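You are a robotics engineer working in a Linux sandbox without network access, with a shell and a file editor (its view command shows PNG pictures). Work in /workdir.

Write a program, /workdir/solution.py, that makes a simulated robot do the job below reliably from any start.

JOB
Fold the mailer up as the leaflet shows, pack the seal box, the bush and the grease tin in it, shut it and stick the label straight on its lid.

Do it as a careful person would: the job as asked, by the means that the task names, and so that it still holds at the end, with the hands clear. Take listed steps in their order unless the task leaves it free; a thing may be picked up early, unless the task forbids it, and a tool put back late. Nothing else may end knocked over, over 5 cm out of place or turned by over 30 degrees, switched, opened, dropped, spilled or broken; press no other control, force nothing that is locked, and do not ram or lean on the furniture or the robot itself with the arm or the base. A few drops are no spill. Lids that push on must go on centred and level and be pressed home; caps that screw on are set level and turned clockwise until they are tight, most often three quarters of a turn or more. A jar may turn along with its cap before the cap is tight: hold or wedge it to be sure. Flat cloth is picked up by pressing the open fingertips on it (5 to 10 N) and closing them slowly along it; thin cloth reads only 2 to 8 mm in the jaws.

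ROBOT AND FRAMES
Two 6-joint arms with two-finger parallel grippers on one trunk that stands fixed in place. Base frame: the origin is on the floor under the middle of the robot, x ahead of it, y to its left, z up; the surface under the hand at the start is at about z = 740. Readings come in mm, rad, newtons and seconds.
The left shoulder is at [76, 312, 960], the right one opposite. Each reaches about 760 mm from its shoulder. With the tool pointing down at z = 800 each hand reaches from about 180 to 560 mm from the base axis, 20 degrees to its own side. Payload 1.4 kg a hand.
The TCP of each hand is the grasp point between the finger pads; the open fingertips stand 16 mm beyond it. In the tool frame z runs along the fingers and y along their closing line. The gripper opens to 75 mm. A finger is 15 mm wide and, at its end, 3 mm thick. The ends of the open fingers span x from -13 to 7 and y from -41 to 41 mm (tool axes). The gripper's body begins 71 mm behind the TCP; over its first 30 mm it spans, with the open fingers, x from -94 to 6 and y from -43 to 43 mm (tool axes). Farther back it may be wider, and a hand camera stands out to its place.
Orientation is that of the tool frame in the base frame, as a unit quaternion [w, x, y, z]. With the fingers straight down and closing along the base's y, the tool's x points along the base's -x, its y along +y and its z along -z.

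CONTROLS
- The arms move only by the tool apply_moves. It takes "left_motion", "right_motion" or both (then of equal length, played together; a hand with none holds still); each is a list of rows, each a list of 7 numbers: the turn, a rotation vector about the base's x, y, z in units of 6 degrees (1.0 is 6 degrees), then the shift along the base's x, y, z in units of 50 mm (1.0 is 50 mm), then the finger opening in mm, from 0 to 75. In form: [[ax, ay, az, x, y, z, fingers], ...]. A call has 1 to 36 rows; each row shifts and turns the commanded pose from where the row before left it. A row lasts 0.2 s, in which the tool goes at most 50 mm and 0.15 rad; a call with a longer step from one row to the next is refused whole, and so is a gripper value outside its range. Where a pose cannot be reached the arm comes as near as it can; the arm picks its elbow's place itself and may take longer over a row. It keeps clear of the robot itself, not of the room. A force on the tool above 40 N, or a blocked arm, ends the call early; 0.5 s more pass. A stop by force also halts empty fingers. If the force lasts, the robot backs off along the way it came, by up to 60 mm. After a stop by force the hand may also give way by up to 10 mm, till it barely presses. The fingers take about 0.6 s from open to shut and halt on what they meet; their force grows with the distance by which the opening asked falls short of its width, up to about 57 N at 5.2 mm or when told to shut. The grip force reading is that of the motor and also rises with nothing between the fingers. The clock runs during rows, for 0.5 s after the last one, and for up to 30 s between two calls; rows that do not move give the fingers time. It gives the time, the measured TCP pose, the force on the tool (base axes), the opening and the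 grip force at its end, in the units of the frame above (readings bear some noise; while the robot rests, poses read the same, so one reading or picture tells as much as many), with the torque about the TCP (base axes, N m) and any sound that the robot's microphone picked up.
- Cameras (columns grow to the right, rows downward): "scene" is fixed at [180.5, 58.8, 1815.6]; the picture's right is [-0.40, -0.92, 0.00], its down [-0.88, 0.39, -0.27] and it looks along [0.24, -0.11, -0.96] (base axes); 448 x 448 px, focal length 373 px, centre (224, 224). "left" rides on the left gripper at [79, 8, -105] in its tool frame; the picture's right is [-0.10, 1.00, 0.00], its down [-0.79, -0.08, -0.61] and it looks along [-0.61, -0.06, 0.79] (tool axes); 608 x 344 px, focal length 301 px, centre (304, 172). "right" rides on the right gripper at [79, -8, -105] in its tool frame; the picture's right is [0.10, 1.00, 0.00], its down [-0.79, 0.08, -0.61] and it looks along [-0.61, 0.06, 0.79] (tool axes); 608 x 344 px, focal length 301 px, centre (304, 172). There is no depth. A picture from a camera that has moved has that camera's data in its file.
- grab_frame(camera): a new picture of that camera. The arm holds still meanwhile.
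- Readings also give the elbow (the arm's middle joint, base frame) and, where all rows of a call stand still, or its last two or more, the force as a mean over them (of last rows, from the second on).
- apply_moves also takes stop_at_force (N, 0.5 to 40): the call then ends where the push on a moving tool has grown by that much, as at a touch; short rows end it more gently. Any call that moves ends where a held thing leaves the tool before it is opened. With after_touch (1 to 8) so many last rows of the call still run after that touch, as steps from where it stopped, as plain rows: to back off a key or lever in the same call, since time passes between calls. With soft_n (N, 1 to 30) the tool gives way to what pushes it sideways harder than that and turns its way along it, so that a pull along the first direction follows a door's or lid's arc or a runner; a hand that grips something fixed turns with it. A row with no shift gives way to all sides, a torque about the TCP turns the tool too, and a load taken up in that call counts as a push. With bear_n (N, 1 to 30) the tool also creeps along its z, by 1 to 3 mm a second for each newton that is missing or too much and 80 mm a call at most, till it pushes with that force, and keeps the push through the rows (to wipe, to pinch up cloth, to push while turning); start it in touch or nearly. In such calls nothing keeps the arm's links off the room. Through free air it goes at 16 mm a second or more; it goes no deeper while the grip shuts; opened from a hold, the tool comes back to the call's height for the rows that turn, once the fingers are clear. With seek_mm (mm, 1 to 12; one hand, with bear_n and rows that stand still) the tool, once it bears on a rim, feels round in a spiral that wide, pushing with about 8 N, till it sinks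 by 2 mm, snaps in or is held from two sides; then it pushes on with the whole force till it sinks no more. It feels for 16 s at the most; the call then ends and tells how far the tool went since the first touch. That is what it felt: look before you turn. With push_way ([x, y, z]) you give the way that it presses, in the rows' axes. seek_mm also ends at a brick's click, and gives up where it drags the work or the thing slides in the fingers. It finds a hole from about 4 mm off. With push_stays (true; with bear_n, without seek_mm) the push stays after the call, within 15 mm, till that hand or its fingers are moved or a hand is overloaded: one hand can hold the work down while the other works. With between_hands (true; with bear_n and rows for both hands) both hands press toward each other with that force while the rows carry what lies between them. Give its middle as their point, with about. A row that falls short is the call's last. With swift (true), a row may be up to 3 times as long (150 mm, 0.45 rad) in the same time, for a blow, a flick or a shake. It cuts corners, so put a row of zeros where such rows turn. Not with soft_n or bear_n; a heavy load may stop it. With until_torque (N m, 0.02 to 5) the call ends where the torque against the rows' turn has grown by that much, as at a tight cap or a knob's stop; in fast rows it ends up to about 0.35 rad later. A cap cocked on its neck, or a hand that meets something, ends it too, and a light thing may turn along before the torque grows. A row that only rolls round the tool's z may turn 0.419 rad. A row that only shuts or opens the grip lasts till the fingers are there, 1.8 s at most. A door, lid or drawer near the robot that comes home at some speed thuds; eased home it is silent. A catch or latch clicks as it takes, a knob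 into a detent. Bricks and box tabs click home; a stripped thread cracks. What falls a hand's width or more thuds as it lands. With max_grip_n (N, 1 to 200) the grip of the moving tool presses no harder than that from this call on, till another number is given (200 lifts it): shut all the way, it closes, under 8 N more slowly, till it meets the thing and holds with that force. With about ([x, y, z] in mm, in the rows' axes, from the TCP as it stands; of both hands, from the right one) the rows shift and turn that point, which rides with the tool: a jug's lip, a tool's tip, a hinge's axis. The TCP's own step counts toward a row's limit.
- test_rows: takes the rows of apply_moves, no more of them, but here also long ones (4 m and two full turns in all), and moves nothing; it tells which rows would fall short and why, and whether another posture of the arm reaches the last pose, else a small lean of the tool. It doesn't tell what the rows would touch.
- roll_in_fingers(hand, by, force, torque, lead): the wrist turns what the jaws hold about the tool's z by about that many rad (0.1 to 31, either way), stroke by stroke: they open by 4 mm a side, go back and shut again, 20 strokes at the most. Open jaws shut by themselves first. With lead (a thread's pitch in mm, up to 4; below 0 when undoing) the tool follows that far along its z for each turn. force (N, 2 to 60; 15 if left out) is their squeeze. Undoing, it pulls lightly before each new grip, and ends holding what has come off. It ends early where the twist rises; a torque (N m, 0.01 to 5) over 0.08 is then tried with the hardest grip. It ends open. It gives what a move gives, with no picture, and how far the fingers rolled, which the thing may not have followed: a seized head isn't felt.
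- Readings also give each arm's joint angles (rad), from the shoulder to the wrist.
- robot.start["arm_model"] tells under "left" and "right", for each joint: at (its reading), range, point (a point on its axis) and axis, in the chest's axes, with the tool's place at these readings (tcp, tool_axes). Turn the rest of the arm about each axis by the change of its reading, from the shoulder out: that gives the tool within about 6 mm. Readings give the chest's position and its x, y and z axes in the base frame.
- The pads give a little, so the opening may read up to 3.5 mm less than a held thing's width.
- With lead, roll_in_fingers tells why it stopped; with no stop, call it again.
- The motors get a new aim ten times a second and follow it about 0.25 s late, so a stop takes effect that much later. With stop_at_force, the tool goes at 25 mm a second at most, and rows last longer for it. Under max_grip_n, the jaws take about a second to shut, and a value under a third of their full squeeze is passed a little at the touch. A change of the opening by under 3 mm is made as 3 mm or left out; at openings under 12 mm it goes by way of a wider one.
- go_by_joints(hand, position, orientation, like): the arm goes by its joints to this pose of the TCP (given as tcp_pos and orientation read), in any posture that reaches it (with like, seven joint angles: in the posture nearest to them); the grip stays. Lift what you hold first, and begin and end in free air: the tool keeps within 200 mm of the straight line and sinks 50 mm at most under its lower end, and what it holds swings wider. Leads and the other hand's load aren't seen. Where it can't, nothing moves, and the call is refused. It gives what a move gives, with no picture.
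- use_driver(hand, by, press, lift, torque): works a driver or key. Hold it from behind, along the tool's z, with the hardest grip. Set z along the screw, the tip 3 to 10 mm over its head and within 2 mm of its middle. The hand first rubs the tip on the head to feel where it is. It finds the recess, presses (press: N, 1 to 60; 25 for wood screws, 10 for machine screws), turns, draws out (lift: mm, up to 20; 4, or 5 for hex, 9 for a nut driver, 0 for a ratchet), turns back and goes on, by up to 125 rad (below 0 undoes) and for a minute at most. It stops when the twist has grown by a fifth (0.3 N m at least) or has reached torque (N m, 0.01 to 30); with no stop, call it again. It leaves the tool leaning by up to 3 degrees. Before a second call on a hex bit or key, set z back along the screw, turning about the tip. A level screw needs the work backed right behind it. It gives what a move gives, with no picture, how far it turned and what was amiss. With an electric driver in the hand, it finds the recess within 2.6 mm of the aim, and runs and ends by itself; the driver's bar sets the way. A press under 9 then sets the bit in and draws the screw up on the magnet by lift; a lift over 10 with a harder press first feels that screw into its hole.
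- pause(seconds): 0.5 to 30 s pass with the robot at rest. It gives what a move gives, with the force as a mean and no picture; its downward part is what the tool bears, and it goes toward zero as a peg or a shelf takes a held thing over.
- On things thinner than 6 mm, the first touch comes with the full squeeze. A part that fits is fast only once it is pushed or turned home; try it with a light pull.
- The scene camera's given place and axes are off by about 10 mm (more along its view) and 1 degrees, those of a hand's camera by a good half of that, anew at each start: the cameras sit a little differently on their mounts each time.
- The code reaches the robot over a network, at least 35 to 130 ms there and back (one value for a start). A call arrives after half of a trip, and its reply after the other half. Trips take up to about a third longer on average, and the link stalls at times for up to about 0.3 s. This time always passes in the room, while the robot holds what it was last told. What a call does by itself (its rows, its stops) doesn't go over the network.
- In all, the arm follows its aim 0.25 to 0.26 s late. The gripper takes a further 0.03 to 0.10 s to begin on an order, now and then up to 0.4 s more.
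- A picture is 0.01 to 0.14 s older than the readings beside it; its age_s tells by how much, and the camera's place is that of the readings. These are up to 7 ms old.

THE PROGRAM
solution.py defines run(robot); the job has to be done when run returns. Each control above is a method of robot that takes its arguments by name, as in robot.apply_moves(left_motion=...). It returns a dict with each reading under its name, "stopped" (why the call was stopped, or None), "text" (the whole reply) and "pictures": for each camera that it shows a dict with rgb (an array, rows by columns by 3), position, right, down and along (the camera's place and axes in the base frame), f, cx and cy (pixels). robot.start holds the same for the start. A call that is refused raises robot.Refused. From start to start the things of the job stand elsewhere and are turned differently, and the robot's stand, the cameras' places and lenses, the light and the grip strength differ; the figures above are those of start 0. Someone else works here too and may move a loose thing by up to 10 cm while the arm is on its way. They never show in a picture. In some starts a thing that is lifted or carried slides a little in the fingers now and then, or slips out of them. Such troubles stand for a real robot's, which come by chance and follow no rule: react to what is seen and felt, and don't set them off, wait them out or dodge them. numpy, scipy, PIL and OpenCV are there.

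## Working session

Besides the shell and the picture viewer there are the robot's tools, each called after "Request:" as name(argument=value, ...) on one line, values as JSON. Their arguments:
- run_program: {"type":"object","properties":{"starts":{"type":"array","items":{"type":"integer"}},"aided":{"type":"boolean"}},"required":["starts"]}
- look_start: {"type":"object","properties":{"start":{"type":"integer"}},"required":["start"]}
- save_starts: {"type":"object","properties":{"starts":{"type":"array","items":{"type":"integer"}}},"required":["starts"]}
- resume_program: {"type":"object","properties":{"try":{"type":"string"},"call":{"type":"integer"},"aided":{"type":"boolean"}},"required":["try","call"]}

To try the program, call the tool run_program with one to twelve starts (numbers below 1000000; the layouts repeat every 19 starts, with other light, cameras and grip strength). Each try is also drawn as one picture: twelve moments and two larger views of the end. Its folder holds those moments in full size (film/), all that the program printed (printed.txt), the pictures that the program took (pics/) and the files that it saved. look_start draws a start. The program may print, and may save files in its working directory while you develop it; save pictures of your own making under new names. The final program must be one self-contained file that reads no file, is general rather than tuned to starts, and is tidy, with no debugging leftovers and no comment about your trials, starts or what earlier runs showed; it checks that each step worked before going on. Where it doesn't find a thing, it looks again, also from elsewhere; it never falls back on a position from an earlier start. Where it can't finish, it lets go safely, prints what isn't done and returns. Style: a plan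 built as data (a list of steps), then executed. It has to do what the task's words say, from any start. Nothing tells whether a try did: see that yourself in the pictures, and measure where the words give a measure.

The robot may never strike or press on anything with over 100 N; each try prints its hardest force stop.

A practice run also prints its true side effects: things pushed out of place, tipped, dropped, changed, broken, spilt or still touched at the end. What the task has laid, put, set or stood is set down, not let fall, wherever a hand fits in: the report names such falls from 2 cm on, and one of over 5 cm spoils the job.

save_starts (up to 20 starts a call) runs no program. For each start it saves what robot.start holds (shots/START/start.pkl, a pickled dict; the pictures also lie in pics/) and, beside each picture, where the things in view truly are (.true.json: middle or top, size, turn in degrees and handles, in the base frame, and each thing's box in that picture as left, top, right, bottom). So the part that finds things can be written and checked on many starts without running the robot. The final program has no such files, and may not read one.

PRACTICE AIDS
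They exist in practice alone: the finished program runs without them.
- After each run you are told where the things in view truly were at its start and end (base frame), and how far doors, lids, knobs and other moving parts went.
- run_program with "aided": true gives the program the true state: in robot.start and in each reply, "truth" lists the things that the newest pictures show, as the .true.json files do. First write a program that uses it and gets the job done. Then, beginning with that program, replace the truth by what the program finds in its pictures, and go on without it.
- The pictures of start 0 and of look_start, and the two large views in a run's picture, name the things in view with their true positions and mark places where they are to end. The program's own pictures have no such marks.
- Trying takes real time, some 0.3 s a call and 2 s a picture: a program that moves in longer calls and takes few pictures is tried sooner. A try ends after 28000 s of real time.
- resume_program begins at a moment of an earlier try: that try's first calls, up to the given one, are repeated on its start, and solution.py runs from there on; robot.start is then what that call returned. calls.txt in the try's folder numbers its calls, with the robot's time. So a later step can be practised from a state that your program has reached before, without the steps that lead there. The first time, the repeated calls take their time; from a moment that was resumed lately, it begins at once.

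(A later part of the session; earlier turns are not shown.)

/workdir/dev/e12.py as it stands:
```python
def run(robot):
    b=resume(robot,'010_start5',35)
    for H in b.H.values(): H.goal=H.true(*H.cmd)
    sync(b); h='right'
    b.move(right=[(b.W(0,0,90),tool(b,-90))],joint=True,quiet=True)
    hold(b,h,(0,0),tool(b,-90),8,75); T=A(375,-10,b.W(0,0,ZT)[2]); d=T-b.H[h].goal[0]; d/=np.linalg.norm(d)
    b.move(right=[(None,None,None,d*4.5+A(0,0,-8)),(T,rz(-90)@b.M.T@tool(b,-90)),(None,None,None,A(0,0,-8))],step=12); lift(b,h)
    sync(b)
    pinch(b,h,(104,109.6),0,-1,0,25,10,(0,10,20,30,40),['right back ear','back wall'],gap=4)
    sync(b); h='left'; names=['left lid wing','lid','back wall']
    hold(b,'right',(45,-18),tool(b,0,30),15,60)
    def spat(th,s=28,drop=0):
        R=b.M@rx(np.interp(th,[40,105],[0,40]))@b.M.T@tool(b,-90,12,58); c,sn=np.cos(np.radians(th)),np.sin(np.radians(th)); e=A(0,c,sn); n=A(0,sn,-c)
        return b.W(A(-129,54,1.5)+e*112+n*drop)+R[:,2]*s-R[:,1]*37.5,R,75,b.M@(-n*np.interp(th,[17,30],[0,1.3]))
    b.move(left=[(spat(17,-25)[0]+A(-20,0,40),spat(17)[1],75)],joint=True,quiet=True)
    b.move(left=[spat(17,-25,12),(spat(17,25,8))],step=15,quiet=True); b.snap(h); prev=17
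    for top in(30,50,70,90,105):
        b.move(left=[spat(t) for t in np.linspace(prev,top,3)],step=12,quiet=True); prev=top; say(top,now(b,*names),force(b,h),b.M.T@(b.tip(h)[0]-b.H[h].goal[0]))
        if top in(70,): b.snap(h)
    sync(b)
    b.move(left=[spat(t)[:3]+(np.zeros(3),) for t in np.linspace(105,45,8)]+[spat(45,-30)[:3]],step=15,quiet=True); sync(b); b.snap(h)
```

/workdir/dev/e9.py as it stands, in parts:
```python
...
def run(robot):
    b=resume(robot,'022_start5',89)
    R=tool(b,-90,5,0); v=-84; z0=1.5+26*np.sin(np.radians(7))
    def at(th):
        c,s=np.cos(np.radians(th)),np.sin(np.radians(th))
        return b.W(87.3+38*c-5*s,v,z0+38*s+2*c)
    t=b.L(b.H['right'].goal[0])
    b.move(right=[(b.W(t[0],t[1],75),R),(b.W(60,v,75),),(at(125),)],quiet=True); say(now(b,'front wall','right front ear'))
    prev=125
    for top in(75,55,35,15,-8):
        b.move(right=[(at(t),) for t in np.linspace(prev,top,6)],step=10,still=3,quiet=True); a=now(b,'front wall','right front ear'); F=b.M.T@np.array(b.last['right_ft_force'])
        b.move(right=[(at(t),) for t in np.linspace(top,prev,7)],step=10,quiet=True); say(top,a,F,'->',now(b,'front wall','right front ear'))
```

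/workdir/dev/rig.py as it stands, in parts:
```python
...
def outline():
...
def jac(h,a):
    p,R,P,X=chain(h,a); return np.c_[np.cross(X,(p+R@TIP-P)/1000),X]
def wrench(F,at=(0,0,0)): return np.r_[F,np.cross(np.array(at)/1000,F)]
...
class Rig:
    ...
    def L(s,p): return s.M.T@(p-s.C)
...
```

View /workdir/tmp/a.png

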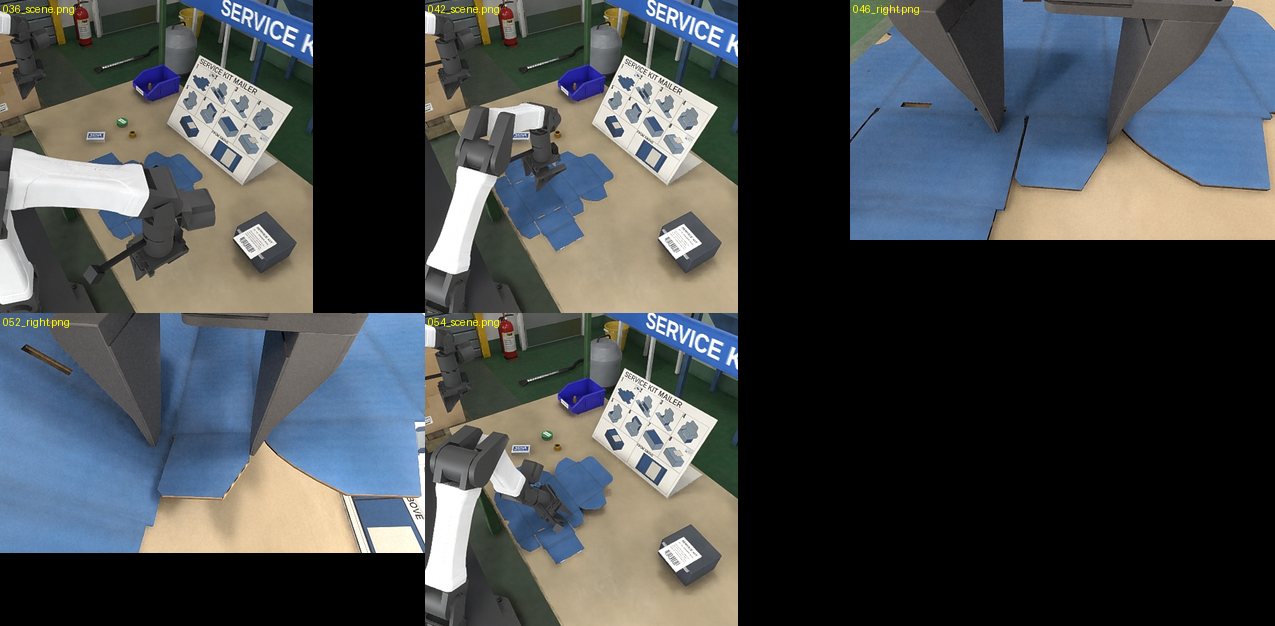

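```bash
mkdir -p /workdir/dev/src; cd /workdir/dev/src; cat > 1_arm.py <<'E'
"""Fold a roll-end mailer, pack three parts in it, shut it and label it.

Lengths are in mm, forces in N and angles in degrees, but for the arms' joints (rad).
The mailer's own frame has its origin under the middle of its floor, u to the right,
v toward the lid and z up. Moves are written for its right side and mirrored for the left.
"""
from collections import namedtuple
from itertools import product

import cv2
import numpy as np
from scipy.ndimage import map_coordinates
from scipy.optimize import least_squares
from scipy.spatial.transform import Rotation

TABLE = 740.0
RIGHT, LEFT = 1, -1
NAME = {RIGHT: "right", LEFT: "left"}


class Trouble(Exception):
    """A step did not go as it should."""


# ---------------------------------------------------------------- geometry

def vec(*values):
    return np.array(values, float)


UP = vec(0, 0, 1)


def sind(angle):
    return np.sin(np.radians(angle))


def cosd(angle):
    return np.cos(np.radians(angle))


def rx(angle):
    c, s = cosd(angle), sind(angle)
    return np.array([[1, 0, 0], [0, c, -s], [0, s, c]])


def ry(angle):
    c, s = cosd(angle), sind(angle)
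    return np.array([[c, 0, s], [0, 1, 0], [-s, 0, c]])


def rz(angle):
    c, s = cosd(angle), sind(angle)
    return np.array([[c, -s, 0], [s, c, 0], [0, 0, 1]])


def rotation(vector):
    return Rotation.from_rotvec(vector, degrees=True).as_matrix()


def turn_of(matrix):
    return Rotation.from_matrix(matrix).as_rotvec(degrees=True)


def norm(vectors):
    return np.linalg.norm(vectors, axis=-1)


def unit(vectors):
    return vectors / (norm(vectors)[..., None] + 1e-9)


def wrap(angle, period=360):
    return (angle + period / 2) % period - period / 2


def attitude(head, lean=0, tilt=0):
    """Tool axes, fingers down, with the camera's side facing the heading `head`.

    `lean` moves the wrist toward that heading, `tilt` to the right of it, where the tool's +y is.
    """
    return rz(head) @ ry(lean) @ rx(tilt) @ np.diag([1.0, -1, -1])


# ---------------------------------------------------------------- arms

# A waypoint: the point between the fingertips, the tool's axes, the opening,
# the wrench that the tool is to exert there, and the mm per row on the way to it.
Way = namedtuple("Way", "tip axes grip load pace", defaults=(np.zeros(6), 40))

TIP = vec(0, 0, 16)
FLANGE = vec(166.3, 0, -44)
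TOOL_ON_FLANGE = np.array([[0, 0, 1.0], [0, 1, 0], [-1, 0, 0]])
JOINT_RANGE = np.array([[-2.58, 2.58], [-1.535, 2.059], [-1.30, 1.483],
                        [-1.535, 1.535], [-1.535, 1.535], [-2.059, 2.059]])
JOINT_STIFFNESS = vec(80, 60, 60, 12, 12, 10)
JOINT_LAG = np.radians([0.1, 0.3, 0.17, 0.3, 0.3, 0.2])
LINK_WEIGHTS = vec(1.5, 1, 0.45, 0.4, 0.7) * 9.81e-3
# Errors of an arm: joint offsets, sag per N m, and the camera's shift and turn on its mount.
ERROR_MEAN = np.r_[np.zeros(6), 0, 0.05, 0.17, 0.8, 0.5, 0, np.zeros(6)]
ERROR_SPREAD = np.r_[1.5, 1.5, 2, 3, 2, 2, 0.01, 0.08, 0.12, 0.3, 0.3, 0.01, 6, 5, 6, 0.6, 0.6, 0.6]
# Cross-sections of a finger from its end to its root: z, least x, thickness.
FINGER = [(16, -7, 3), (-10, -27, 8), (-71, -75, 25)]


def block(xs, ys, zs):
    return np.array(list(product(xs, ys, zs)), float)


def hand_parts(grip):
    """Corners of the hand's convex parts in tool axes, from the point between the fingertips."""
    sections = [block((x, 7), (grip / 2, grip / 2 + thick), (z,)) for z, x, thick in FINGER]
    finger = [np.r_[a, b] for a, b in zip(sections, sections[1:])]
    parts = finger + [part * (1, -1, 1) for part in finger]
    parts += [block((-94, 6), (-43, 43), (-71, -105)), block((-80, -8), (-36, 36), (-105, -200)),
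              block((62, 98), (-22, 22), (-100, -135))]
    return [part - TIP for part in parts]


def joint_margin(joints):
    return min((joints - JOINT_RANGE[:, 0]).min(), (JOINT_RANGE[:, 1] - joints).min())


class Arm:
    """One arm: its kinematics, its calibrated errors and what it was last told."""

    def __init__(self, side, start):
        self.side, self.name = side, NAME[side]
        self.shoulder = vec(60, -300 * side, 960)
        self.errors = ERROR_MEAN.copy()
        self.read(start)
        self.restart()
        picture = start["pictures"][self.name]
        tcp, axes = self.sent
        self.camera_place = axes.T @ (picture["position"] - tcp)
        self.camera_axes = rotation(turn_of(axes.T @ np.c_[picture["right"], picture["down"], picture["along"]]))

    def chain(self, joints):
        """The TCP, the tool's axes, and a point and the direction of each joint's axis."""
        offsets = [(0, 0, 0), (20, 0, 0), (0, 0, 264), (245, 0, 60), (74, 0, 0), (0, 0, 0)]
        point, axes, points, directions = self.shoulder, np.eye(3), [], []
        for offset, axis, angle in zip(offsets, (2, 1, 1, 1, 2, 0), np.degrees(joints)):
            point = point + axes @ offset
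            points.append(point)
            directions.append(axes[:, axis])
            axes = axes @ (rx, ry, rz)[axis](angle)
        return point + axes @ FLANGE, axes @ TOOL_ON_FLANGE, np.array(points), np.array(directions)

    def inverse(self, tcp, axes):
        flange = axes @ TOOL_ON_FLANGE.T
        wrist = tcp - flange @ FLANGE - self.shoulder
        swing = np.arctan2(wrist[1], wrist[0])
        local = rz(-np.degrees(swing)) @ flange
        pitch = np.arctan2(-local[2, 0], local[0, 0])
        out, up = np.hypot(*wrist[:2]) - 20 - 74 * np.cos(pitch), wrist[2] + 74 * np.sin(pitch)
        forearm = np.hypot(245, 60)
        bend = np.arccos(np.clip((out ** 2 + up ** 2 - 264 ** 2 - forearm ** 2) / (2 * 264 * forearm), -1, 1))
        shoulder = np.arctan2(out, up) - np.arctan2(forearm * np.sin(bend), 264 + forearm * np.cos(bend))
        elbow = bend - np.arctan2(245, 60)
        return vec(swing, shoulder, elbow, pitch - shoulder - elbow,
                   np.arcsin(np.clip(local[1, 0], -1, 1)), np.arctan2(-local[1, 2], local[1, 1]))

    def gravity(self, joints):
        _, axes, points, directions = self.chain(joints)
        centres = np.r_[(points[1:4] + points[2:5]) / 2, points[4] + np.outer((20, 75), axes[:, 2])]
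        arms = np.array([LINK_WEIGHTS[j - 1:] @ (centres[j - 1:] - points[j]) for j in range(1, 6)])
        return np.r_[0, arms[:, 0] * directions[1:, 1] - arms[:, 1] * directions[1:, 0]]

    def deflection(self, torques, errors):
        return np.radians(errors[:6] + errors[6:12] * torques)

    def joints_for(self, tip, axes):
        """The joint readings at which the fingertips truly have this pose."""
        true = joints = self.inverse(tip - axes @ TIP, axes)
        for _ in range(2):
            joints = true - self.deflection(self.gravity(joints), self.errors)
        return joints

    def pose(self, joints=None):
        """Where the fingertips truly are at these joint readings (default: the present ones)."""
        joints = self.joints if joints is None else joints
        tcp, axes = self.chain(joints + self.deflection(self.gravity(joints), self.errors))[:2]
        return tcp + axes @ TIP, axes

    def camera(self, joints, torques, errors):
        tcp, axes = self.chain(joints + self.deflection(torques, errors))[:2]
        place, camera_axes = self.mount(errors)
        return tcp + axes @ place, axes @ camera_axes

    def mount(self, errors):
        return self.camera_place + errors[12:15], self.camera_axes @ rotation(errors[15:18])

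    def read(self, reply):
        q, s = reply[self.name + "_joint angles"], self.side
        rough = vec(s * q[0], q[1], q[3] - np.pi / 2, q[4], s * (np.pi / 2 - q[5]), s * q[6])
        self.joints = self.inverse(vec(*reply[self.name + "_tcp_pos"]), self.chain(rough)[1])
        self.width = reply[self.name + "_gripper_width"]
        self.force = vec(*reply[self.name + "_ft_force"])

    def restart(self):
        """Takes the measured pose as the commanded one, as the robot does after a stop."""
        self.aim, self.lag = self.joints, np.zeros(6)
        self.sent = self.chain(self.joints)[:2]
        self.goal = Way(*self.pose(), self.goal.grip if hasattr(self, "goal") else min(self.width, 75))

    def trim(self):
        """In free air: makes the next row correct most of what the arm fell short by."""
        miss = self.aim - self.joints
        share = 1.0 if np.abs(miss).max() > 0.02 else 0.6
        self.sent = self.chain(self.aim + self.lag - share * miss)[:2]

    def sample(self, ways, by_joints=False):
        """The path through these waypoints as (joints, opening, wrench), one for each row."""
        samples, last, joints = [], self.goal, self.aim
        for way in ways:
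            turn = turn_of(way.axes @ last.axes.T)
            end = self.joints_for(way.tip, way.axes)
            if by_joints:
                between = [self.chain(joints + (end - joints) * k)[:2] for k in np.linspace(0, 1, 9)]
                length = 8 * max(norm(b[0] - a[0]) for a, b in zip(between, between[1:]))
                angle = 8 * max(norm(turn_of(b[1] @ a[1].T)) for a, b in zip(between, between[1:]))
            else:
                length, angle = norm(way.tip - last.tip), norm(turn)
            count = int(np.ceil(max(1, length / way.pace, angle / min(6.5, way.pace / 3),
                                    norm((way.load - last.load)[:3]) / 3)))
            for k in np.arange(1, count + 1) / count:
                step = joints + (end - joints) * k if by_joints else self.joints_for(
                    last.tip + (way.tip - last.tip) * k, rotation(turn * k) @ last.axes)
                samples.append((step, last.grip + (way.grip - last.grip) * k,
                                last.load + (way.load - last.load) * k))
            last, joints = way, end
        return samples

    def wind_up(self, joints, load):
        """How far the soft joints must be told to go on for the tool to exert this wrench."""
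        tcp, axes, points, directions = self.chain(joints)
        levers = np.cross(directions, (tcp + axes @ TIP - points) / 1000)
        return np.c_[levers, directions] @ load / JOINT_STIFFNESS

    def row(self, joints, grip, load):
        self.lag = np.clip(self.lag + 2 * (joints - self.aim), -JOINT_LAG, JOINT_LAG)
        self.aim = joints
        tcp, axes = self.chain(joints + self.lag + self.wind_up(joints, load))[:2]
        turn, shift = turn_of(axes @ self.sent[1].T), tcp - self.sent[0]
        share = min(1, 8.5 / (norm(turn) + 1e-9), 49.5 / (norm(shift) + 1e-9))
        self.sent = self.sent[0] + shift * share, rotation(turn * share) @ self.sent[1]
        return [float(x) for x in (*(turn * share / 6), *(shift * share / 50), grip)]


E
cat > 2_see.py <<'E'
# ---------------------------------------------------------------- pictures

def outward(project, points, tangents, normals):
    """Pixel positions of edge points and the unit normals there that point the way of `normals`."""
    pixels = project(points)
    across = unit((project(points + tangents) - pixels)[:, ::-1] * (1, -1))
    return pixels, across * np.sign(((project(points + normals) - pixels) * across).sum(1))[:, None]


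def sample(image, pixels, order=1):
    return map_coordinates(image, [pixels[..., 1], pixels[..., 0]], order=order, cval=np.nan, output=float)


def find_edges(image, inside, pixels, normals, reach):
    """Seeks, within `reach` px along each normal, where `image` drops on leaving the mask `inside`.

    Returns the places and the drops as a share of the level within (nan where nothing is seen).
    """
    steps = np.arange(-reach - 3, reach + 3.1, 0.5)
    probes = pixels[:, None] + normals[:, None] * steps[:, None]
    level = sample(image, probes)
    drop = (level[:, 3:-9] - level[:, 9:-3]) / np.maximum(level[:, 1:-11], 20)
    drop *= sample(inside, probes[:, 1:-11], 0)
    merit = np.minimum(np.nan_to_num(drop), 1) + 0.05 * np.nan_to_num(drop) - 0.35 * np.abs(steps[6:-6]) / reach
    rows, best = np.arange(len(pixels))[:, None], merit.argmax(1)[:, None]
    around = best + 6 + np.arange(-4, 4)
    slope = np.nan_to_num(level[rows, around] - level[rows, around + 1]).clip(0) + 1e-6
    offset = (slope * (steps[around] + 0.25)).sum(1) / slope.sum(1)
    return pixels + normals * offset[:, None], drop[rows, best][:, 0]


class View:
    """A picture, its camera's pose, and what the hands hide in it."""

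    def __init__(self, picture, place, axes, hands):
        self.rgb, self.place, self.axes = picture["rgb"], place, axes
        self.focal, self.centre = picture["f"], vec(picture["cx"], picture["cy"]) - 0.5
        self.hidden = np.zeros(self.rgb.shape[:2], np.uint8)
        for corners in hands:
            between = (corners[:, None] + (corners - corners[:, None]) * np.linspace(0, 1, 6)[:, None, None, None])
            ahead = between[(between - place) @ axes[:, 2] > 15]
            if len(ahead) > 2:
                cv2.fillConvexPoly(self.hidden, cv2.convexHull(self.project(ahead).astype(np.int32)), 1)
        self.hidden = cv2.dilate(self.hidden, np.ones((13, 13), np.uint8)) > 0

    def project(self, points, place=None, axes=None):
        local = (points - (self.place if place is None else place)) @ (self.axes if axes is None else axes)
        return local[..., :2] / np.maximum(local[..., 2:], 1) * self.focal + self.centre

    def rays(self, pixels):
        return unit(np.c_[(pixels - self.centre) / self.focal, np.ones(len(pixels))] @ self.axes.T)

    def on_plane(self, pixels, height):
        rays = self.rays(np.asarray(pixels, float).reshape(-1, 2))
        return self.place + rays * ((height - self.place[2]) / np.minimum(rays[:, 2:], -1e-3))

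    def blueness(self):
        """How much blue exceeds red, and where the picture has the card's colour (nan if hidden)."""
        red, green, blue = np.moveaxis(self.rgb.astype(np.float32), 2, 0)
        excess = blue - red
        card = (excess > 0.2 * (blue + red) + 4) & (green - red > 0.2 * excess)
        return np.where(self.hidden, np.nan, excess), np.where(self.hidden, np.nan, card)


# ---------------------------------------------------------------- the mailer

CARD = 2.6
Panel = namedtuple("Panel", "parent hinge out corners")


def mailer_panels():
    """The blank's panels: what each hangs on, a point of its crease, the way out from it, its outline."""
    def both(half):
        return half + [(-u, v) for u, v in half[::-1]]

    def flip(corners, u_sign, v_sign=1):
        return [(u * u_sign, v * v_sign) for u, v in corners][::u_sign * v_sign]

    def strip(u0, half0, u1, half1):
        return [(u0, -half0), (u1, -half1), (u1, half1), (u0, half0)]

    ear = [(87.3, 57), (130, 57.5), (136.6, 61), (136.6, 94.8), (111.7, 109), (87.3, 110.6)]
    wing = [(80, 114.5), (86.8, 116.7), (98.5, 122), (109, 131.3), (119, 143.8), (129.1, 159.8),
            (129.2, 193.8), (80, 211.1)]
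    tuck = [(74.8, 218.3), (74.8, 249.4), (72.8, 257.6), (68.5, 264.1), (62.5, 268.7), (54.1, 270.9)]
    panels = {
        "floor": Panel(None, (0, 0), (0, 1), both([(90.8, -54), (90.8, 54)])),
        "front wall": Panel("floor", (0, -54), (0, -1),
                            both([(4, -102), (9, -106), (11, -112.5), (87.3, -112.5), (87.3, -54)])),
        "back wall": Panel("floor", (0, 54), (0, 1), both([(87.3, 54), (87.3, 113)])),
        "lid": Panel("back wall", (0, 113), (0, 1), both([(80, 113), (80, 218.3)])),
        "tuck flap": Panel("lid", (0, 218.3), (0, 1), both(tuck)),
    }
    for s, side in NAME.items():
        for name, parent, u, corners in (
                ("front ear", "front wall", 87.3, flip(ear, 1, -1)),
                ("back ear", "back wall", 87.3, ear),
                ("lid wing", "lid", 80, wing),
                ("outer wall", "floor", 90.8, strip(90.8, 55.3, 150, 55.3)),
                ("wall top", side + " outer wall", 150, strip(150, 51.3, 156.6, 51)),
                ("inner wall", side + " wall top", 156.6, strip(156.6, 51, 212.4, 48.2))):
            panels[f"{side} {name}"] = Panel(parent, (s * u, 0), (s, 0), flip(corners, s))
    return panels


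PANELS = mailer_panels()
RASTER_ORIGIN = vec(220, 120)


def blank_raster():
    """The flat blank at 1 px per mm, each panel filled with its number."""
    raster = np.full((400, 440), -1, np.int16)
    for number, panel in enumerate(PANELS.values()):
        cv2.fillPoly(raster, [np.round(panel.corners + RASTER_ORIGIN).astype(np.int32)], number)
    return raster


def blank_borders():
    """Points along the panels' borders: panel number, place, outward normal, and whether it is a cut."""
    rows = []
    for number, panel in enumerate(PANELS.values()):
        corners = np.array(panel.corners, float)
        for a, b in zip(corners, np.roll(corners, -1, 0)):
            along = unit(b - a)
            normal = vec(along[1], -along[0])
            for distance in np.arange(2.5, norm(b - a) - 2.4, 3.5):
                point = a + along * distance
                column, line = np.round(point + 1.6 * normal + RASTER_ORIGIN).astype(int)
                rows.append((number, *point, 0, *normal, 0, RASTER[line, column] < 0))
    rows = np.array(rows)
    return rows[:, 0].astype(int), rows[:, 1:4], rows[:, 4:7], rows[:, 7] > 0


RASTER = blank_raster()
BORDER_PANEL, BORDER_POINT, BORDER_NORMAL, BORDER_CUT = blank_borders()


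class Mailer:
    """The mailer's place on the table (x, y, turn) and the angle of each crease."""

    def __init__(self, place, folds=None):
        self.place = vec(*place)
        self.folds = dict(folds or dict.fromkeys(PANELS, 0.0))

    def changed(self, shift=0, folds=()):
        return Mailer(self.place + shift, {**self.folds, **dict(folds)})

    @property
    def origin(self):
        return vec(*self.place[:2], TABLE)

    @property
    def axes(self):
        return rz(self.place[2])

    def frames(self):
        """For each panel, the turn and shift that take its middle sheet from the blank to the room."""
        frames = {None: (self.axes, self.origin + UP * CARD / 2)}
        for name, panel in PANELS.items():
            axes, shift = frames[panel.parent]
            (out_u, out_v), hinge = panel.out, vec(*panel.hinge, 0)
            fold = ry(-out_u * self.folds[name]) if out_u else rx(out_v * self.folds[name])
            frames[name] = axes @ fold, shift + axes @ (hinge - fold @ hinge)
        return (np.array([frames[name][k] for name in PANELS]) for k in (0, 1))

    def points(self, numbers, flat):
        axes, shifts = self.frames()
        return np.einsum("nij,nj->ni", axes[numbers], flat) + shifts[numbers]

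    def surface(self, spacing):
        """Points spread over all panels."""
        lines, columns = np.nonzero(RASTER[::spacing, ::spacing] >= 0)
        flat = np.c_[np.c_[columns, lines] * spacing - RASTER_ORIGIN, np.zeros(len(lines))]
        return self.points(RASTER[lines * spacing, columns * spacing], flat)

    def depth(self, eye, rays):
        """How far each ray goes before it meets a panel."""
        axes, shifts = self.frames()
        eyes, local = np.einsum("pji,pj->pi", axes, eye - shifts), rays @ axes
        reach = -eyes[:, None, 2] / np.where(np.abs(local[..., 2]) < 1e-6, 1e-6, local[..., 2])
        spot = eyes[:, None, :2] + local[..., :2] * reach[..., None] + RASTER_ORIGIN
        spot = np.round(spot.clip(0, (439, 399))).astype(int)
        met = (RASTER[spot[..., 1], spot[..., 0]] == np.arange(len(PANELS))[:, None]) & (reach > 0)
        return np.where(met, reach, np.inf).min(0)

    def edges(self, view, only=slice(None)):
        """The border points at which this view should show the card's colour end.

        Returns their panels, their places on the blank, their pixels and the outward normals there.
        """
        numbers, flat, cut = BORDER_PANEL[only], BORDER_POINT[only], BORDER_CUT[only]
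        axes = next(self.frames())[numbers]
        faces = axes[:, :, 2]
        normals = np.einsum("nij,nj->ni", axes, BORDER_NORMAL[only])
        toward = view.place - self.points(numbers, flat)
        distance, facing = norm(toward), (unit(toward) * faces).sum(1)
        flat = flat + np.outer(np.sign(facing), UP * CARD / 2)
        points = self.points(numbers, flat)
        pixels, across = outward(view.project, points, np.cross(faces, normals), normals)
        seen = self.depth(view.place, unit(points - normals - view.place)) > distance - 3 - 3 / (abs(facing) + 0.01)
        alone = np.isinf(self.depth(view.place, view.rays(pixels + across * (2 + 3 * view.focal / distance)[:, None])))
        rim = cut & ((unit(toward) * normals).sum(1) * CARD * view.focal / distance > 1.2)
        keep = seen & (alone | rim) & (abs(facing) > 0.15) & (toward @ view.axes[:, 2] < -30)
        return numbers[keep], flat[keep], pixels[keep], across[keep]


def match_edges(mailer, view, colours, reach, only=slice(None)):
    """Pairs the mailer's borders with edges in a view; also tells how many were looked for."""
    numbers, flat, pixels, across = mailer.edges(view, only)
    found, drop = find_edges(*colours, pixels, across, reach)
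    good = np.nan_to_num(drop) > 0.55
    return (numbers[good], flat[good], found[good], across[good]), int(np.isfinite(drop).sum())


def support(mailer, views, colours, reach=3, only=slice(None)):
    """How many border points show an edge where they should, and how many could."""
    matches = [match_edges(mailer, view, colour, reach, only) for view, colour in zip(views, colours)]
    return sum(len(match[0]) for match, _ in matches), sum(count for _, count in matches)


def search_place(mailer, views, colours, span):
    """The place within `span` (x, y, turn) at which most of the mailer lies on the card's colour."""
    body = (mailer.surface(18) - mailer.origin) @ mailer.axes
    maps = [np.pad(np.nan_to_num(3 * card - 2), 1) for _, card in colours]
    place = mailer.place
    for scale in (1, 0.2):
        dx, dy, turns = (np.linspace(-s, s, n) * scale for s, n in zip(span, (21, 21, 13)))
        shifts, scores = block(dx + place[0], dy + place[1], (TABLE,)), 0
        points = np.array([body @ rz(place[2] + turn).T + shifts[:, None] for turn in turns], np.float32)
        for view, merit in zip(views, maps):
            spot = (view.project(points) + 1.5).clip(0, np.array(merit.shape[::-1]) - 1).astype(int)
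            scores = scores + merit[spot[..., 1], spot[..., 0]].sum(-1)
        turn, shift = np.unravel_index(np.argmax(scores), scores.shape)
        place = vec(*shifts[shift, :2], place[2] + turns[turn])
    return Mailer(place, mailer.folds)


def refine(mailer, views, colours, creases, reaches):
    """Fits the mailer's place and these creases to the edges in the views."""
    def changed(x):
        return mailer.changed(x[:3], ((name, mailer.folds[name] + d) for name, d in zip(creases, x[3:])))

    x = np.zeros(3 + len(creases))
    for reach in reaches:
        matches = [match_edges(changed(x), view, colour, reach)[0] for view, colour in zip(views, colours)]

        def misfit(x):
            trial = changed(x)
            return np.concatenate([((view.project(trial.points(numbers, flat)) - found) * across).sum(1)
                                   for view, (numbers, flat, found, across) in zip(views, matches)] + [x * 0.2])

        x = least_squares(misfit, x, loss="cauchy", f_scale=max(reach / 4, 0.8), max_nfev=6).x
    return changed(x)


def carried_by(crease):
    """Picks the border points that turn with this crease."""
    family = [crease]
    for name, panel in PANELS.items():
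        family += [name] * (panel.parent in family)
    return np.isin(BORDER_PANEL, [list(PANELS).index(name) for name in family])


def scan_creases(mailer, views, colours, ranges):
    """Tries each group of creases over its range and keeps the angle that the edges bear out best."""
    for creases, (low, high) in ranges.items():
        creases = (creases,) if isinstance(creases, str) else creases
        trials = [mailer.changed(folds=dict.fromkeys(creases, angle)) for angle in np.arange(low, high + 1, 2.0)]
        counts = np.array([support(trial, views, colours, 2, carried_by(creases[0])) for trial in trials])
        mailer = trials[np.argmax(np.convolve(counts @ (1, -0.35), (0.4, 1, 0.4), "same"))]
    return mailer


def locate_camera(mailer, view):
    """The camera's pose from the blank's outline, with a weight matrix for it; None if it won't fit."""
    colours, place, axes, x = view.blueness(), view.place, view.axes, np.zeros(6)
    for reach in (36, 24, 14, 8, 4, 3):
        (numbers, flat, found, across), count = match_edges(mailer, view, colours, reach)
        if len(found) < 40:
            return None
        points = mailer.points(numbers, flat)

        def misfit(x):
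            pixels = view.project(points, place + x[:3], rotation(x[3:] / 3.5) @ axes)
            return np.r_[((pixels - found) * across).sum(1), x * reach / 150]

        fit = least_squares(misfit, x, loss="cauchy", f_scale=reach / 5)
        x = fit.x
        view.place, view.axes = place + x[:3], rotation(x[3:] / 3.5) @ axes
    if np.median(np.abs(fit.fun[:-6])) > 0.45 or len(found) < 0.7 * count:
        return None
    spread = np.linalg.inv(fit.jac.T @ fit.jac) * 0.3 ** 2 + np.eye(6) * 0.6 ** 2
    return np.linalg.cholesky(np.linalg.inv(spread)).T


E
cd /workdir; cat > dev/L.py <<'E'
import glob,pickle,json,time,sys
for f in sorted(glob.glob('/workdir/dev/src/*.py')): exec(compile(open(f).read(),f,'exec'))
np.set_printoptions(precision=1,suppress=True,linewidth=200)
def start(i): return pickle.load(open(f'/workdir/shots/{i}/start.pkl','rb'))
def truth(i):
    tr={}
    for c in('left','right','scene'):
        for t in json.load(open(f'/workdir/shots/{i}/pics/000_{c}.true.json'))['things']: tr[t['name']]=t
    return tr
def sheet(T,cols,out='/workdir/tmp/a.png',scale=1):
    T=[cv2.resize(t,None,fx=scale,fy=scale,interpolation=cv2.INTER_AREA if scale<1 else cv2.INTER_CUBIC) for t in T]
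    h=max(t.shape[0] for t in T); w=max(t.shape[1] for t in T); S=np.zeros((h*-(-len(T)//cols),w*min(cols,len(T)),3),'u1')
    for k,t in enumerate(T): S[h*(k//cols):,w*(k%cols):][:t.shape[0],:t.shape[1]]=t
    cv2.imwrite(out,S[...,::-1])
E
cat > dev/t1.py <<'E'
exec(open('/workdir/dev/L.py').read())
# finger silhouette: where are the model's corners in the start pictures, per finger
T=[]
for i,s in((5,1),(3,1),(7,-1),(12,-1),(0,1),(1,-1)):
    st=start(i); a=Arm(s,st); p=st['pictures'][a.name]
    v=View(p,*a.mount(a.errors),[q+TIP for q in hand_parts(a.width)[:5]])
    print(i,s,a.camera_place,turn_of(a.camera_axes),p['f'],p['cx'],p['cy'],a.width)
    for g in(1,-1):
        P=np.array([(7,a.width/2+8,-10),(7,a.width/2+3,16),(7,a.width/2,16),(-7,a.width/2,16),(-27,a.width/2,-10)])*(1,g,1)
        uv=v.project(P); c=uv[2].round().astype(int)-(25,15)
        im=cv2.resize(p['rgb'][c[1]:c[1]+60,c[0]:c[0]+50],None,fx=5,fy=5,interpolation=cv2.INTER_CUBIC)
        cv2.polylines(im,[((uv-c+.5)*5).astype('i4')],False,(255,0,0)); T.append(im)
sheet(T,6)
E
python3 dev/t1.py
```

```text
5 1 [  79.3   -8.2 -104.8] [-30.6 -27.7  81.1] 300.8 304.0 172.0 74.9
3 1 [  79.1   -8.2 -105. ] [-30.6 -27.8  81.2] 300.8 304.0 172.0 74.9
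7 -1 [  79.4    6.7 -104.3] [-28.4 -31.4  91.7] 300.8 304.0 172.0 75.0
12 -1 [  79.1    6.9 -104.4] [-28.4 -31.4  91.7] 300.8 304.0 172.0 75.1
0 1 [  79.1   -8.3 -104.8] [-30.6 -27.8  81. ] 300.8 304.0 172.0 75.1
1 -1 [  79.6    6.9 -104.4] [-28.4 -31.3  91.6] 300.8 304.0 172.0 75.0
```

View /workdir/tmp/a.png

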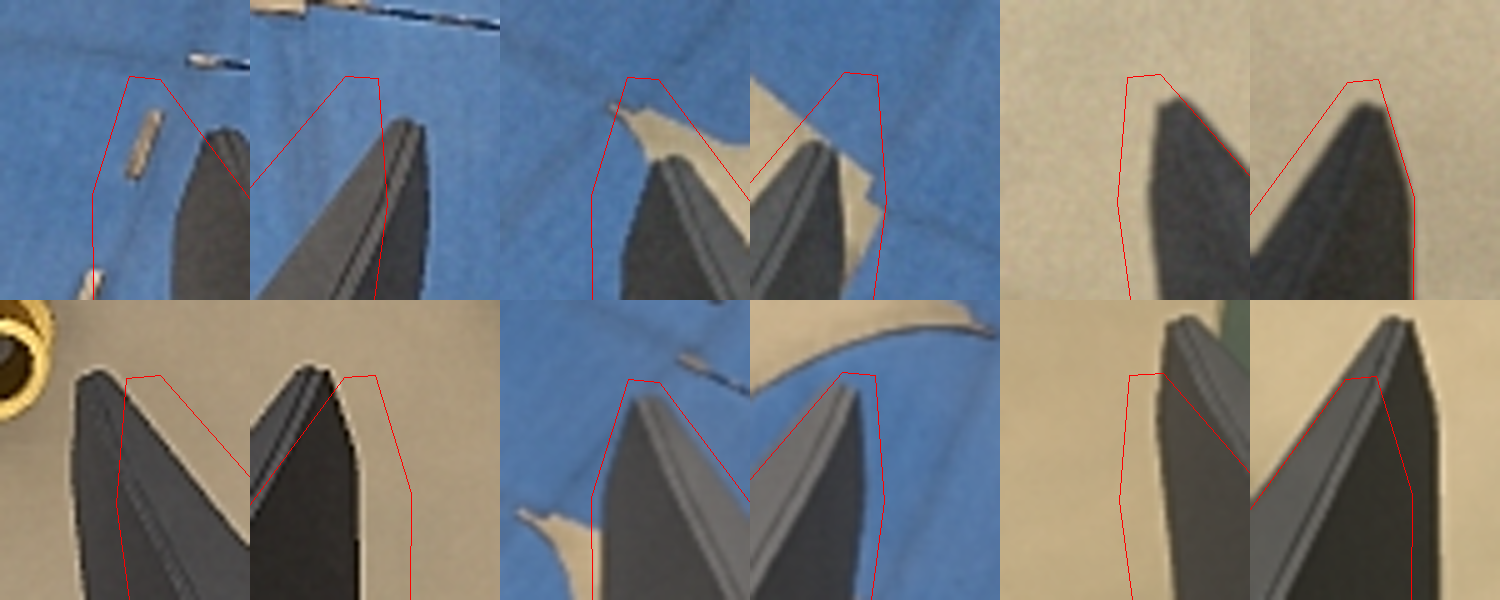

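```bash
cd /workdir/dev/src; cat >> 2_see.py <<'E'
def locate_fingers(arm, views):
    """Points on the open fingertips' outline (tool axes), their pixels and the outline's normals."""
    tint = np.mean([np.abs(view.rgb[..., 2].astype(float) - view.rgb[..., 0]) for view in views], 0)
    grey = np.median(tint[:110]) - tint
    inside = (grey > 0.5 * np.median(grey[230:270, 150:190])).astype(float)
    corners = np.array([(7, 7, -5), (7, 3, 16), (7, 0, 16), (-7, 0, 16), (-19, 0, 0)]) + (0, arm.width / 2, 0)
    rows = [(mirror * (a + (b - a) * k), mirror * unit(b - a), mirror * vec(*normal))
            for mirror in (vec(1, 1, 1), vec(1, -1, 1))
            for a, b, normal, shares in zip(corners, corners[1:], [(0, 1, 0), (0, 0, 1), (0, -1, 0), (0, -1, 0)],
                                            [np.linspace(0.1, 0.85, 6), (0.4, 0.5, 0.6), (0.3, 0.5, 0.7), (0.3, 0.6)])
            for k in shares]
    points, tangents, normals = map(np.array, zip(*rows))
    x = np.zeros(6)

    def project(points, x):
        return views[0].project(points, *arm.mount(np.r_[np.zeros(12), x * ERROR_SPREAD[12:]]))

    for reach in (28, 20, 12, 6, 3, 3):
        pixels, across = outward(lambda p: project(p, x), points, tangents, normals)
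        found, drop = find_edges(grey, inside, pixels, across, reach)
        good = np.nan_to_num(drop) > 0.35
        x = least_squares(lambda x: np.r_[((project(points, x) - found) * across).sum(1)[good], x * 0.5],
                          x, loss="soft_l1", f_scale=reach / 4).x
    return points[good], found[good], across[good]


E
cat > 3_cell.py <<'E'
# ---------------------------------------------------------------- the robot and what it knows

class Side:
    """Turns poses given for the mailer's right side into waypoints for its right or left side."""

    def __init__(self, mailer, sign):
        self.origin, self.sign = mailer.origin, sign
        self.turn = mailer.axes * (sign, 1, 1)

    def way(self, point, axes, grip, finger=0, force=(0, 0, 0), pace=40):
        """Puts the end of a pad (finger +1 or -1, by the tool's y) or the middle (0) at `point`, pushing there."""
        offset = self.turn @ axes[:, 1] * finger * grip / 2
        force = self.turn @ vec(*force)
        return Way(self.origin + self.turn @ vec(*point) - offset, self.turn @ axes * (1, self.sign, 1),
                   grip, np.r_[force, np.cross(offset / 1000, force)], pace)


def raised(way, height, pace=40):
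    return way._replace(tip=way.tip + UP * height, load=np.zeros(6), pace=pace)


def hand_points(way):
    return np.concatenate(hand_parts(way.grip)) @ way.axes.T + way.tip


class Cell:
    """The robot, its arms, and the latest knowledge of the mailer and the table."""

    def __init__(self, robot):
        self.robot = robot
        self.arms = {side: Arm(side, robot.start) for side in NAME}
        self.mailer = Mailer((340, 0, -90))
        self.table = None
        self.things = {}
        self.heard = ""

    def side(self, sign):
        return Side(self.mailer, sign)

    def move(self, paths, by_joints=False, free=False, still=0, grip_force=None):
        """Takes the hands along their waypoints together; `free` says that they end touching nothing."""
        samples = {side: self.arms[side].sample(ways, by_joints) for side, ways in paths.items()}
        count = max(map(len, samples.values())) + still
        for side, path in samples.items():
            if min(joint_margin(joints) for joints, _, _ in path) < 0:
                raise Trouble(f"the {NAME[side]} hand cannot reach there")
            path += path[-1:] * (count - len(path))
        options = {"max_grip_n": grip_force} if grip_force else {}
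        for first in range(0, count, 36):
            self.send({NAME[side] + "_motion": [self.arms[side].row(*row) for row in path[first:first + 36]]
                       for side, path in samples.items()}, options)
        for side, ways in paths.items():
            self.arms[side].goal = ways[-1]
            if free:
                self.arms[side].trim()

    def send(self, motions, options):
        try:
            reply = self.robot.apply_moves(**motions, **options)
            fault = reply["stopped"] or ("out of reach" in reply["text"] and "an arm fell short")
        except self.robot.Refused as refusal:
            reply, fault = self.robot.pause(seconds=0.5), str(refusal)
        self.heard += reply["text"]
        for arm in self.arms.values():
            arm.read(reply)
            if fault and arm.name + "_motion" in motions:
                arm.restart()
        if fault:
            raise Trouble(fault)

    def hands(self):
        return [part @ axes.T + tip for arm in self.arms.values()
                for tip, axes in [arm.pose()] for part in hand_parts(arm.width)]

    def view(self, side):
        arm = self.arms[side]
        picture = self.robot.grab_frame(camera=arm.name)["pictures"][arm.name]
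        view = View(picture, *arm.camera(arm.joints, arm.gravity(arm.joints), arm.errors), [])
        tip, axes = arm.pose()
        mount = tip - axes @ TIP + axes @ arm.mount(arm.errors)[0]
        view = View(picture, view.place, view.axes, [part for part in self.hands() if norm(part.mean(0) - mount) > 40])
        view.side, view.joints, view.torques = side, arm.joints, arm.gravity(arm.joints)
        return view

    def scene_view(self):
        picture = self.robot.grab_frame(camera="scene")["pictures"]["scene"]
        axes = np.c_[picture["right"], picture["down"], picture["along"]]
        return View(picture, vec(*picture["position"]), axes, self.hands())

    def park(self, *sides):
        self.move({side: [Way(vec(290, -380 * side, 930), attitude(180), 0)] for side in sides}, True, True)


# ---------------------------------------------------------------- calibration

def calibration_poses(arm, mailer, count):
    """Poses, as unlike each other as can be, from which the hand's camera sees the blank."""
    random, poses = np.random.default_rng(0), []
    for _ in range(4000):
        axes = attitude(random.uniform(30, 330), random.uniform(-30, 25), random.uniform(-35, 35))
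        sight = axes @ vec(-0.4, 0, 0.92)
        target = mailer.origin + mailer.axes @ vec(random.uniform(-50, 50), random.uniform(0, 80), 0)
        way = Way(target - sight * random.uniform(240, 380) + axes @ (TIP - arm.camera_place), axes, 75)
        points = hand_points(way)
        if (sight[2] < -0.75 and points[:, 2].min() > TABLE + 105 and 215 < points[:, 0].min()
                and points[:, 0].max() < 560 and joint_margin(arm.joints_for(way.tip, axes)) > 0.15):
            poses.append(way)
        if len(poses) == 120:
            break
    postures = np.array([arm.joints_for(way.tip, way.axes) for way in poses]) * (1, 1, 1, 1.5, 1.5, 0.7)
    picks = [np.argmin(norm(postures - postures.mean(0)))]
    while len(picks) < count:
        picks.append(np.argmax(norm(postures[:, None] - postures[picks]).min(1)))
    return [poses[k] for k in picks[:1] + sorted(picks[1:], key=lambda k: postures[k, 5])]


def fit_errors(cell, sights, fingers):
    """Fits both arms' errors and the blank's place to the camera poses and fingertips seen so far."""
    arms, start = list(cell.arms.values()), cell.mailer

    def misfit(x):
        mailer, parts = start.changed(x[36:]), [x[36:] / (50, 50, 20)]
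        for arm, errors in zip(arms, x[:36].reshape(2, 18)):
            parts.append((errors - ERROR_MEAN) / ERROR_SPREAD)
            for view, place, axes, weight in (sight for sight in sights if sight[0].side == arm.side):
                camera = arm.camera(view.joints, view.torques, errors)
                parts.append(weight @ np.r_[mailer.axes.T @ (camera[0] - mailer.origin) - place,
                                            turn_of(mailer.axes.T @ camera[1] @ axes.T) * 3.5])
            if arm.side in fingers:
                points, found, across = fingers[arm.side]
                parts.append(((sights[0][0].project(points, *arm.mount(errors)) - found) * across).sum(1))
        return np.concatenate(parts)

    x = least_squares(misfit, np.r_[arms[0].errors, arms[1].errors, 0, 0, 0], loss="soft_l1", f_scale=2,
                      x_scale=np.r_[ERROR_SPREAD, ERROR_SPREAD, 3, 3, 1], max_nfev=8).x
    cell.mailer = start.changed(x[36:])
    for arm, errors in zip(arms, x[:36].reshape(2, 18)):
        arm.errors = errors
        arm.goal = Way(*arm.pose(arm.aim), arm.goal.grip)
    return np.sqrt(np.mean(misfit(x) ** 2))


def calibrate(cell):
    """Learns each arm's errors from pictures of the flat blank and of the fingertips."""
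    cell.park(RIGHT, LEFT)
    views = [cell.scene_view()] + survey(cell)
    cell.mailer = search_place(Mailer((340, 0, -90)), views, [view.blueness() for view in views], (180, 260, 54))
    sights, fingers = [], {}
    for side, arm in cell.arms.items():
        own = []
        for way in calibration_poses(arm, cell.mailer, 8):
            cell.move({side: [way]}, True, True, still=1)
            view = cell.view(side)
            own.append(view)
            weight = locate_camera(cell.mailer, view)
            if weight is not None:
                back = cell.mailer.axes.T
                sights.append((view, back @ (view.place - cell.mailer.origin), back @ view.axes,
                               weight @ np.kron(np.eye(2), back.T)))
                fit_errors(cell, sights, fingers)
        if sum(view.side == side for view, *_ in sights) < 5:
            raise Trouble(f"the {arm.name} camera does not see the blank's outline")
        fingers[side] = locate_fingers(arm, own)
        misfit = fit_errors(cell, sights, fingers)
        cell.park(side)
        views += own
    if misfit > 2.5:
        raise Trouble("the pictures of the blank do not agree")
    cell.dev = views, sights, fingers, misfit


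def survey(cell):
    """Pictures of the table to either side, near and far."""
    views = []
    for x, y, lean in ((320, 330, -25), (400, 300, 0)):
        cell.move({side: [Way(vec(x, -y * side, 945), attitude(180, lean), 0)] for side in NAME}, True, True, still=1)
        views += [cell.view(side) for side in NAME]
    cell.park(RIGHT, LEFT)
    return views


E
cd /workdir; cat > dev/harness.py <<'E'
# ---- dev harness
import os,sys,pickle,time
np.set_printoptions(precision=1,suppress=True,linewidth=200)
LOG=open('log.txt','a') if os.path.exists('.link') else sys.stdout
def say(*a): print(*a,file=LOG,flush=True)
def short(n): return ''.join(w[0] for w in n.split())
class Spy:
    def __init__(s,robot,n=0): s.robot=robot; s.n=n; s.start=robot.start; s.Refused=robot.Refused; s.truth={}; s.last=robot.start
    def __getattr__(s,k):
        def f(**kw):
            r=getattr(s.robot,k)(**kw); s.n+=1
            s.fresh={t['name']:t for t in r.get('truth') or []}; s.truth.update(s.fresh)
            if k!='grab_frame': s.last=r
            ex=[l for l in r.get('text','').split('\n') if l and not l.startswith(('left_','right_','t:','chest','left joints allow','right joints allow'))]
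            if ex and k!='grab_frame': say('  !!',s.n,str(ex)[:230])
            return r
        return f
_view,_scene=Cell.view,Cell.scene_view
def keep(cell,v,tag):
    if os.path.exists('.link'):
        os.makedirs('v',exist_ok=True); n=cell.robot.n
        pickle.dump(dict(v=v.__dict__,m=(cell.mailer.place,cell.mailer.folds),truth=cell.robot.fresh),open(f'v/{n:03d}.pkl','wb')); cv2.imwrite(f'v/{n:03d}_{tag}.png',v.rgb[...,::-1])
    return v
Cell.view=lambda c,s:keep(c,_view(c,s),NAME[s]); Cell.scene_view=lambda c:keep(c,_scene(c),'scene')
def freeze(o):
    if isinstance(o,Way): return ('Way',tuple(o))
    if type(o).__name__ in('Arm','Mailer','Table','View','Thing'): return ('obj',type(o).__name__,freeze(o.__dict__))
    if isinstance(o,dict): return {k:freeze(v) for k,v in o.items()}
    if isinstance(o,(list,tuple)): return ('seq',[freeze(v) for v in o])
    return o
def thaw(o):
    if isinstance(o,tuple):
        if o[0]=='Way': return Way(*o[1])
        if o[0]=='seq': return [thaw(v) for v in o[1]]
        x=object.__new__(globals()[o[1]]); x.__dict__.update(thaw(o[2])); return x
    return {k:thaw(v) for k,v in o.items()} if isinstance(o,dict) else o
def save(cell,tag=''):
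    os.makedirs('st',exist_ok=True); cell.heard=''; pickle.dump(freeze({k:v for k,v in cell.__dict__.items() if k!='robot'}),open(f'st/{cell.robot.n}.pkl','wb')); cell.__dict__.pop('dev',0)
    say(f'== call {cell.robot.n} t={cell.robot.last["t"]:.0f}',tag)
def resume(robot,run,n):
    import glob
    c=object.__new__(Cell); c.__dict__.update(thaw(pickle.load(open(glob.glob(f'/workdir/runs/{run:03d}_*/st/{n}.pkl')[0],'rb')))); c.robot=Spy(robot,n); c.__dict__.pop('dev',0)
    if hasattr(robot,'adopt'): robot.adopt(c)
    return c
def now(cell,*names):
    T=cell.robot.fresh; return {short(k[7:]):round(t['now']) for k,t in T.items() if 'now' in t and (k[7:] in names if names else abs(t['now'])>1.5)}
def show(cell,side,tag=''):
    a=cell.arms[side]; M=cell.mailer.axes.T; t,R=a.pose()
    say('  ',cell.robot.n,tag,a.name[0],'err',M@(t-a.goal.tip),'rot',M@turn_of(R@a.goal.axes.T),'F',M@a.force,'w',a.width,now(cell))
def compare(cell):
    m=cell.robot.truth.get('mailer')
    if m: say('   pose',cell.mailer.place,'-truth',cell.mailer.place-(*m['centre'][:2],m['yaw']),{short(k):(round(a),round(cell.robot.truth.get('mailer '+k,{}).get('now',-99))) for k,a in cell.mailer.folds.items() if abs(a)>2 or abs(cell.robot.truth.get('mailer '+k,{}).get('now',0))>2})
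E
cat > dev/mk.sh <<'E'
#!/bin/bash
cd /workdir; cat dev/src/*.py ${1:+dev/harness.py} "$@" > solution.py; python3 -m py_compile solution.py
E
cat > dev/x1.py <<'E'
def run(robot):
    c=Cell(Spy(robot)); t=time.process_time(); calibrate(c); compare(c); say('misfit',c.dev[3],len(c.dev[1]),[len(f[0]) for f in c.dev[2].values()],time.process_time()-t)
    for a in c.arms.values(): say(a.errors.round(2).tolist())
    save(c)
E
cat > dev/fake.py <<'E'
"""dry run of solution.py against an ideal robot: reach, row limits, clearances"""
import sys,json
exec(compile(open('/workdir/solution.py').read(),'solution.py','exec'))
from scipy.spatial.transform import Rotation as Rot
class Refused(Exception): pass
class Fake:
    Refused=Refused
    def __init__(s,i):
        s.start=pickle.load(open(f'/workdir/shots/{i}/start.pkl','rb')); s.tr={}
        for c in('left','right','scene'):
            for t in json.load(open(f'/workdir/shots/{i}/pics/000_{c}.true.json'))['things']: s.tr[t['name']]=t
        s.k={g:Arm(g,s.start) for g in NAME}; s.p={g:a.sent for g,a in s.k.items()}; s.w={g:75 for g in NAME}; s.t=0
    def adopt(s,c): s.p={g:a.sent for g,a in c.arms.items()}
    def rep(s):
        r=dict(s.start); r['text']=''; r['truth']=[]; r['stopped']=None; r['t']=s.t
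        for g,(p,R) in s.p.items():
            a=s.k[g].inverse(p,R); h=NAME[g]; r[h+'_tcp_pos']=p; r[h+'_joint angles']=[g*a[0],a[1],0,a[2]+np.pi/2,a[3],np.pi/2-g*a[4],g*a[5]]; r[h+'_gripper_width']=s.w[g]
        return r
    def apply_moves(s,**k):
        for g,h in NAME.items():
            for r in k.get(h+'_motion',[]):
                r=np.array(r); assert norm(r[3:6])<=1 and norm(r[:3])*6<=8.59 and 0<=r[6]<=75,r
                s.p[g]=(s.p[g][0]+r[3:6]*50,rotation(r[:3]*6)@s.p[g][1]); s.w[g]=r[6]
        s.t+=.5+.2*max(len(v) for n,v in k.items() if 'motion' in n); return s.rep()
    def pause(s,**k): return s.rep()
    def grab_frame(s,camera): return dict(pictures=s.start['pictures'],truth=[])
os.makedirs('/tmp/fake',exist_ok=True); os.chdir('/tmp/fake')
if os.path.exists('/workdir/dev/dry.py'): exec(open('/workdir/dev/dry.py').read())
for i in (eval(sys.argv[1]) if not sys.argv[1].isdigit() else [int(sys.argv[1])]):
    FAKE=Fake(i); print('--',i); run(FAKE)
print('dry ok')
E
cat > dev/dry.py <<'E'
def search_place(m,*a):
    t=FAKE.tr['mailer']; return Mailer((*t['centre'][:2],t['yaw']))
def locate_camera(m,v): return np.eye(6)
def locate_fingers(a,v): return np.zeros((0,3)),np.zeros((0,2)),np.zeros((0,2))
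E
dev/mk.sh dev/x1.py; time python3 dev/fake.py 5
```

```text
-- 5Traceback (most recent call last):
  File "/workdir/dev/fake.py", line 30, in <module>
    FAKE=Fake(i); print('--',i); run(FAKE)
                                 ~~~^^^^^^
  File "solution.py", line 805, in run
  File "solution.py", line 716, in calibrate
  File "solution.py", line 746, in survey
  File "solution.py", line 616, in move
Trouble: the right hand cannot reach there

real	0m0.635s
user	0m0.621s
sys	0m0.089s
```

```bash
cd /workdir; python3 - <<'E'
exec(open('dev/L.py').read())
a=Arm(1,start(5))
for x,y,z,l in((320,330,945,-25),(320,330,900,-15),(280,330,900,-10),(260,330,900,-15),(260,330,930,-5),(400,300,945,0),(400,300,930,10),(290,380,930,0),(240,330,930,0)):
    j=a.joints_for(vec(x,-y,z),attitude(180,l)); print(x,y,z,l,np.degrees(j),round(joint_margin(j),2))
E
```

```text
320 330 945 -25 [ -4.6  31.2 -12.7  95.7  -1.9  -4.1] -0.14
320 330 900 -15 [-4.9 23.4  4.2 76.5 -1.3 -4.7] 0.2
280 330 900 -10 [-5.8 10.3 19.7 69.1 -1.  -5.7] 0.33
260 330 900 -15 [-5.9 11.  20.8 72.3 -1.5 -5.7] 0.27
260 330 930 -5 [-6.6 -0.4 22.8 71.6 -0.6 -6.6] 0.29
400 300 945 0 [  0.   24.6 -12.6  76.7   0.    0. ] 0.2
400 300 930 10 [ 0.  14.5  3.7 60.3 -0.   0. ] 0.48
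290 380 930 0 [-16.3   3.2  17.9  67.7   0.  -16.3] 0.35
240 330 930 0 [-7.6 -9.8 30.2 68.5 -0.  -7.6] 0.34
```

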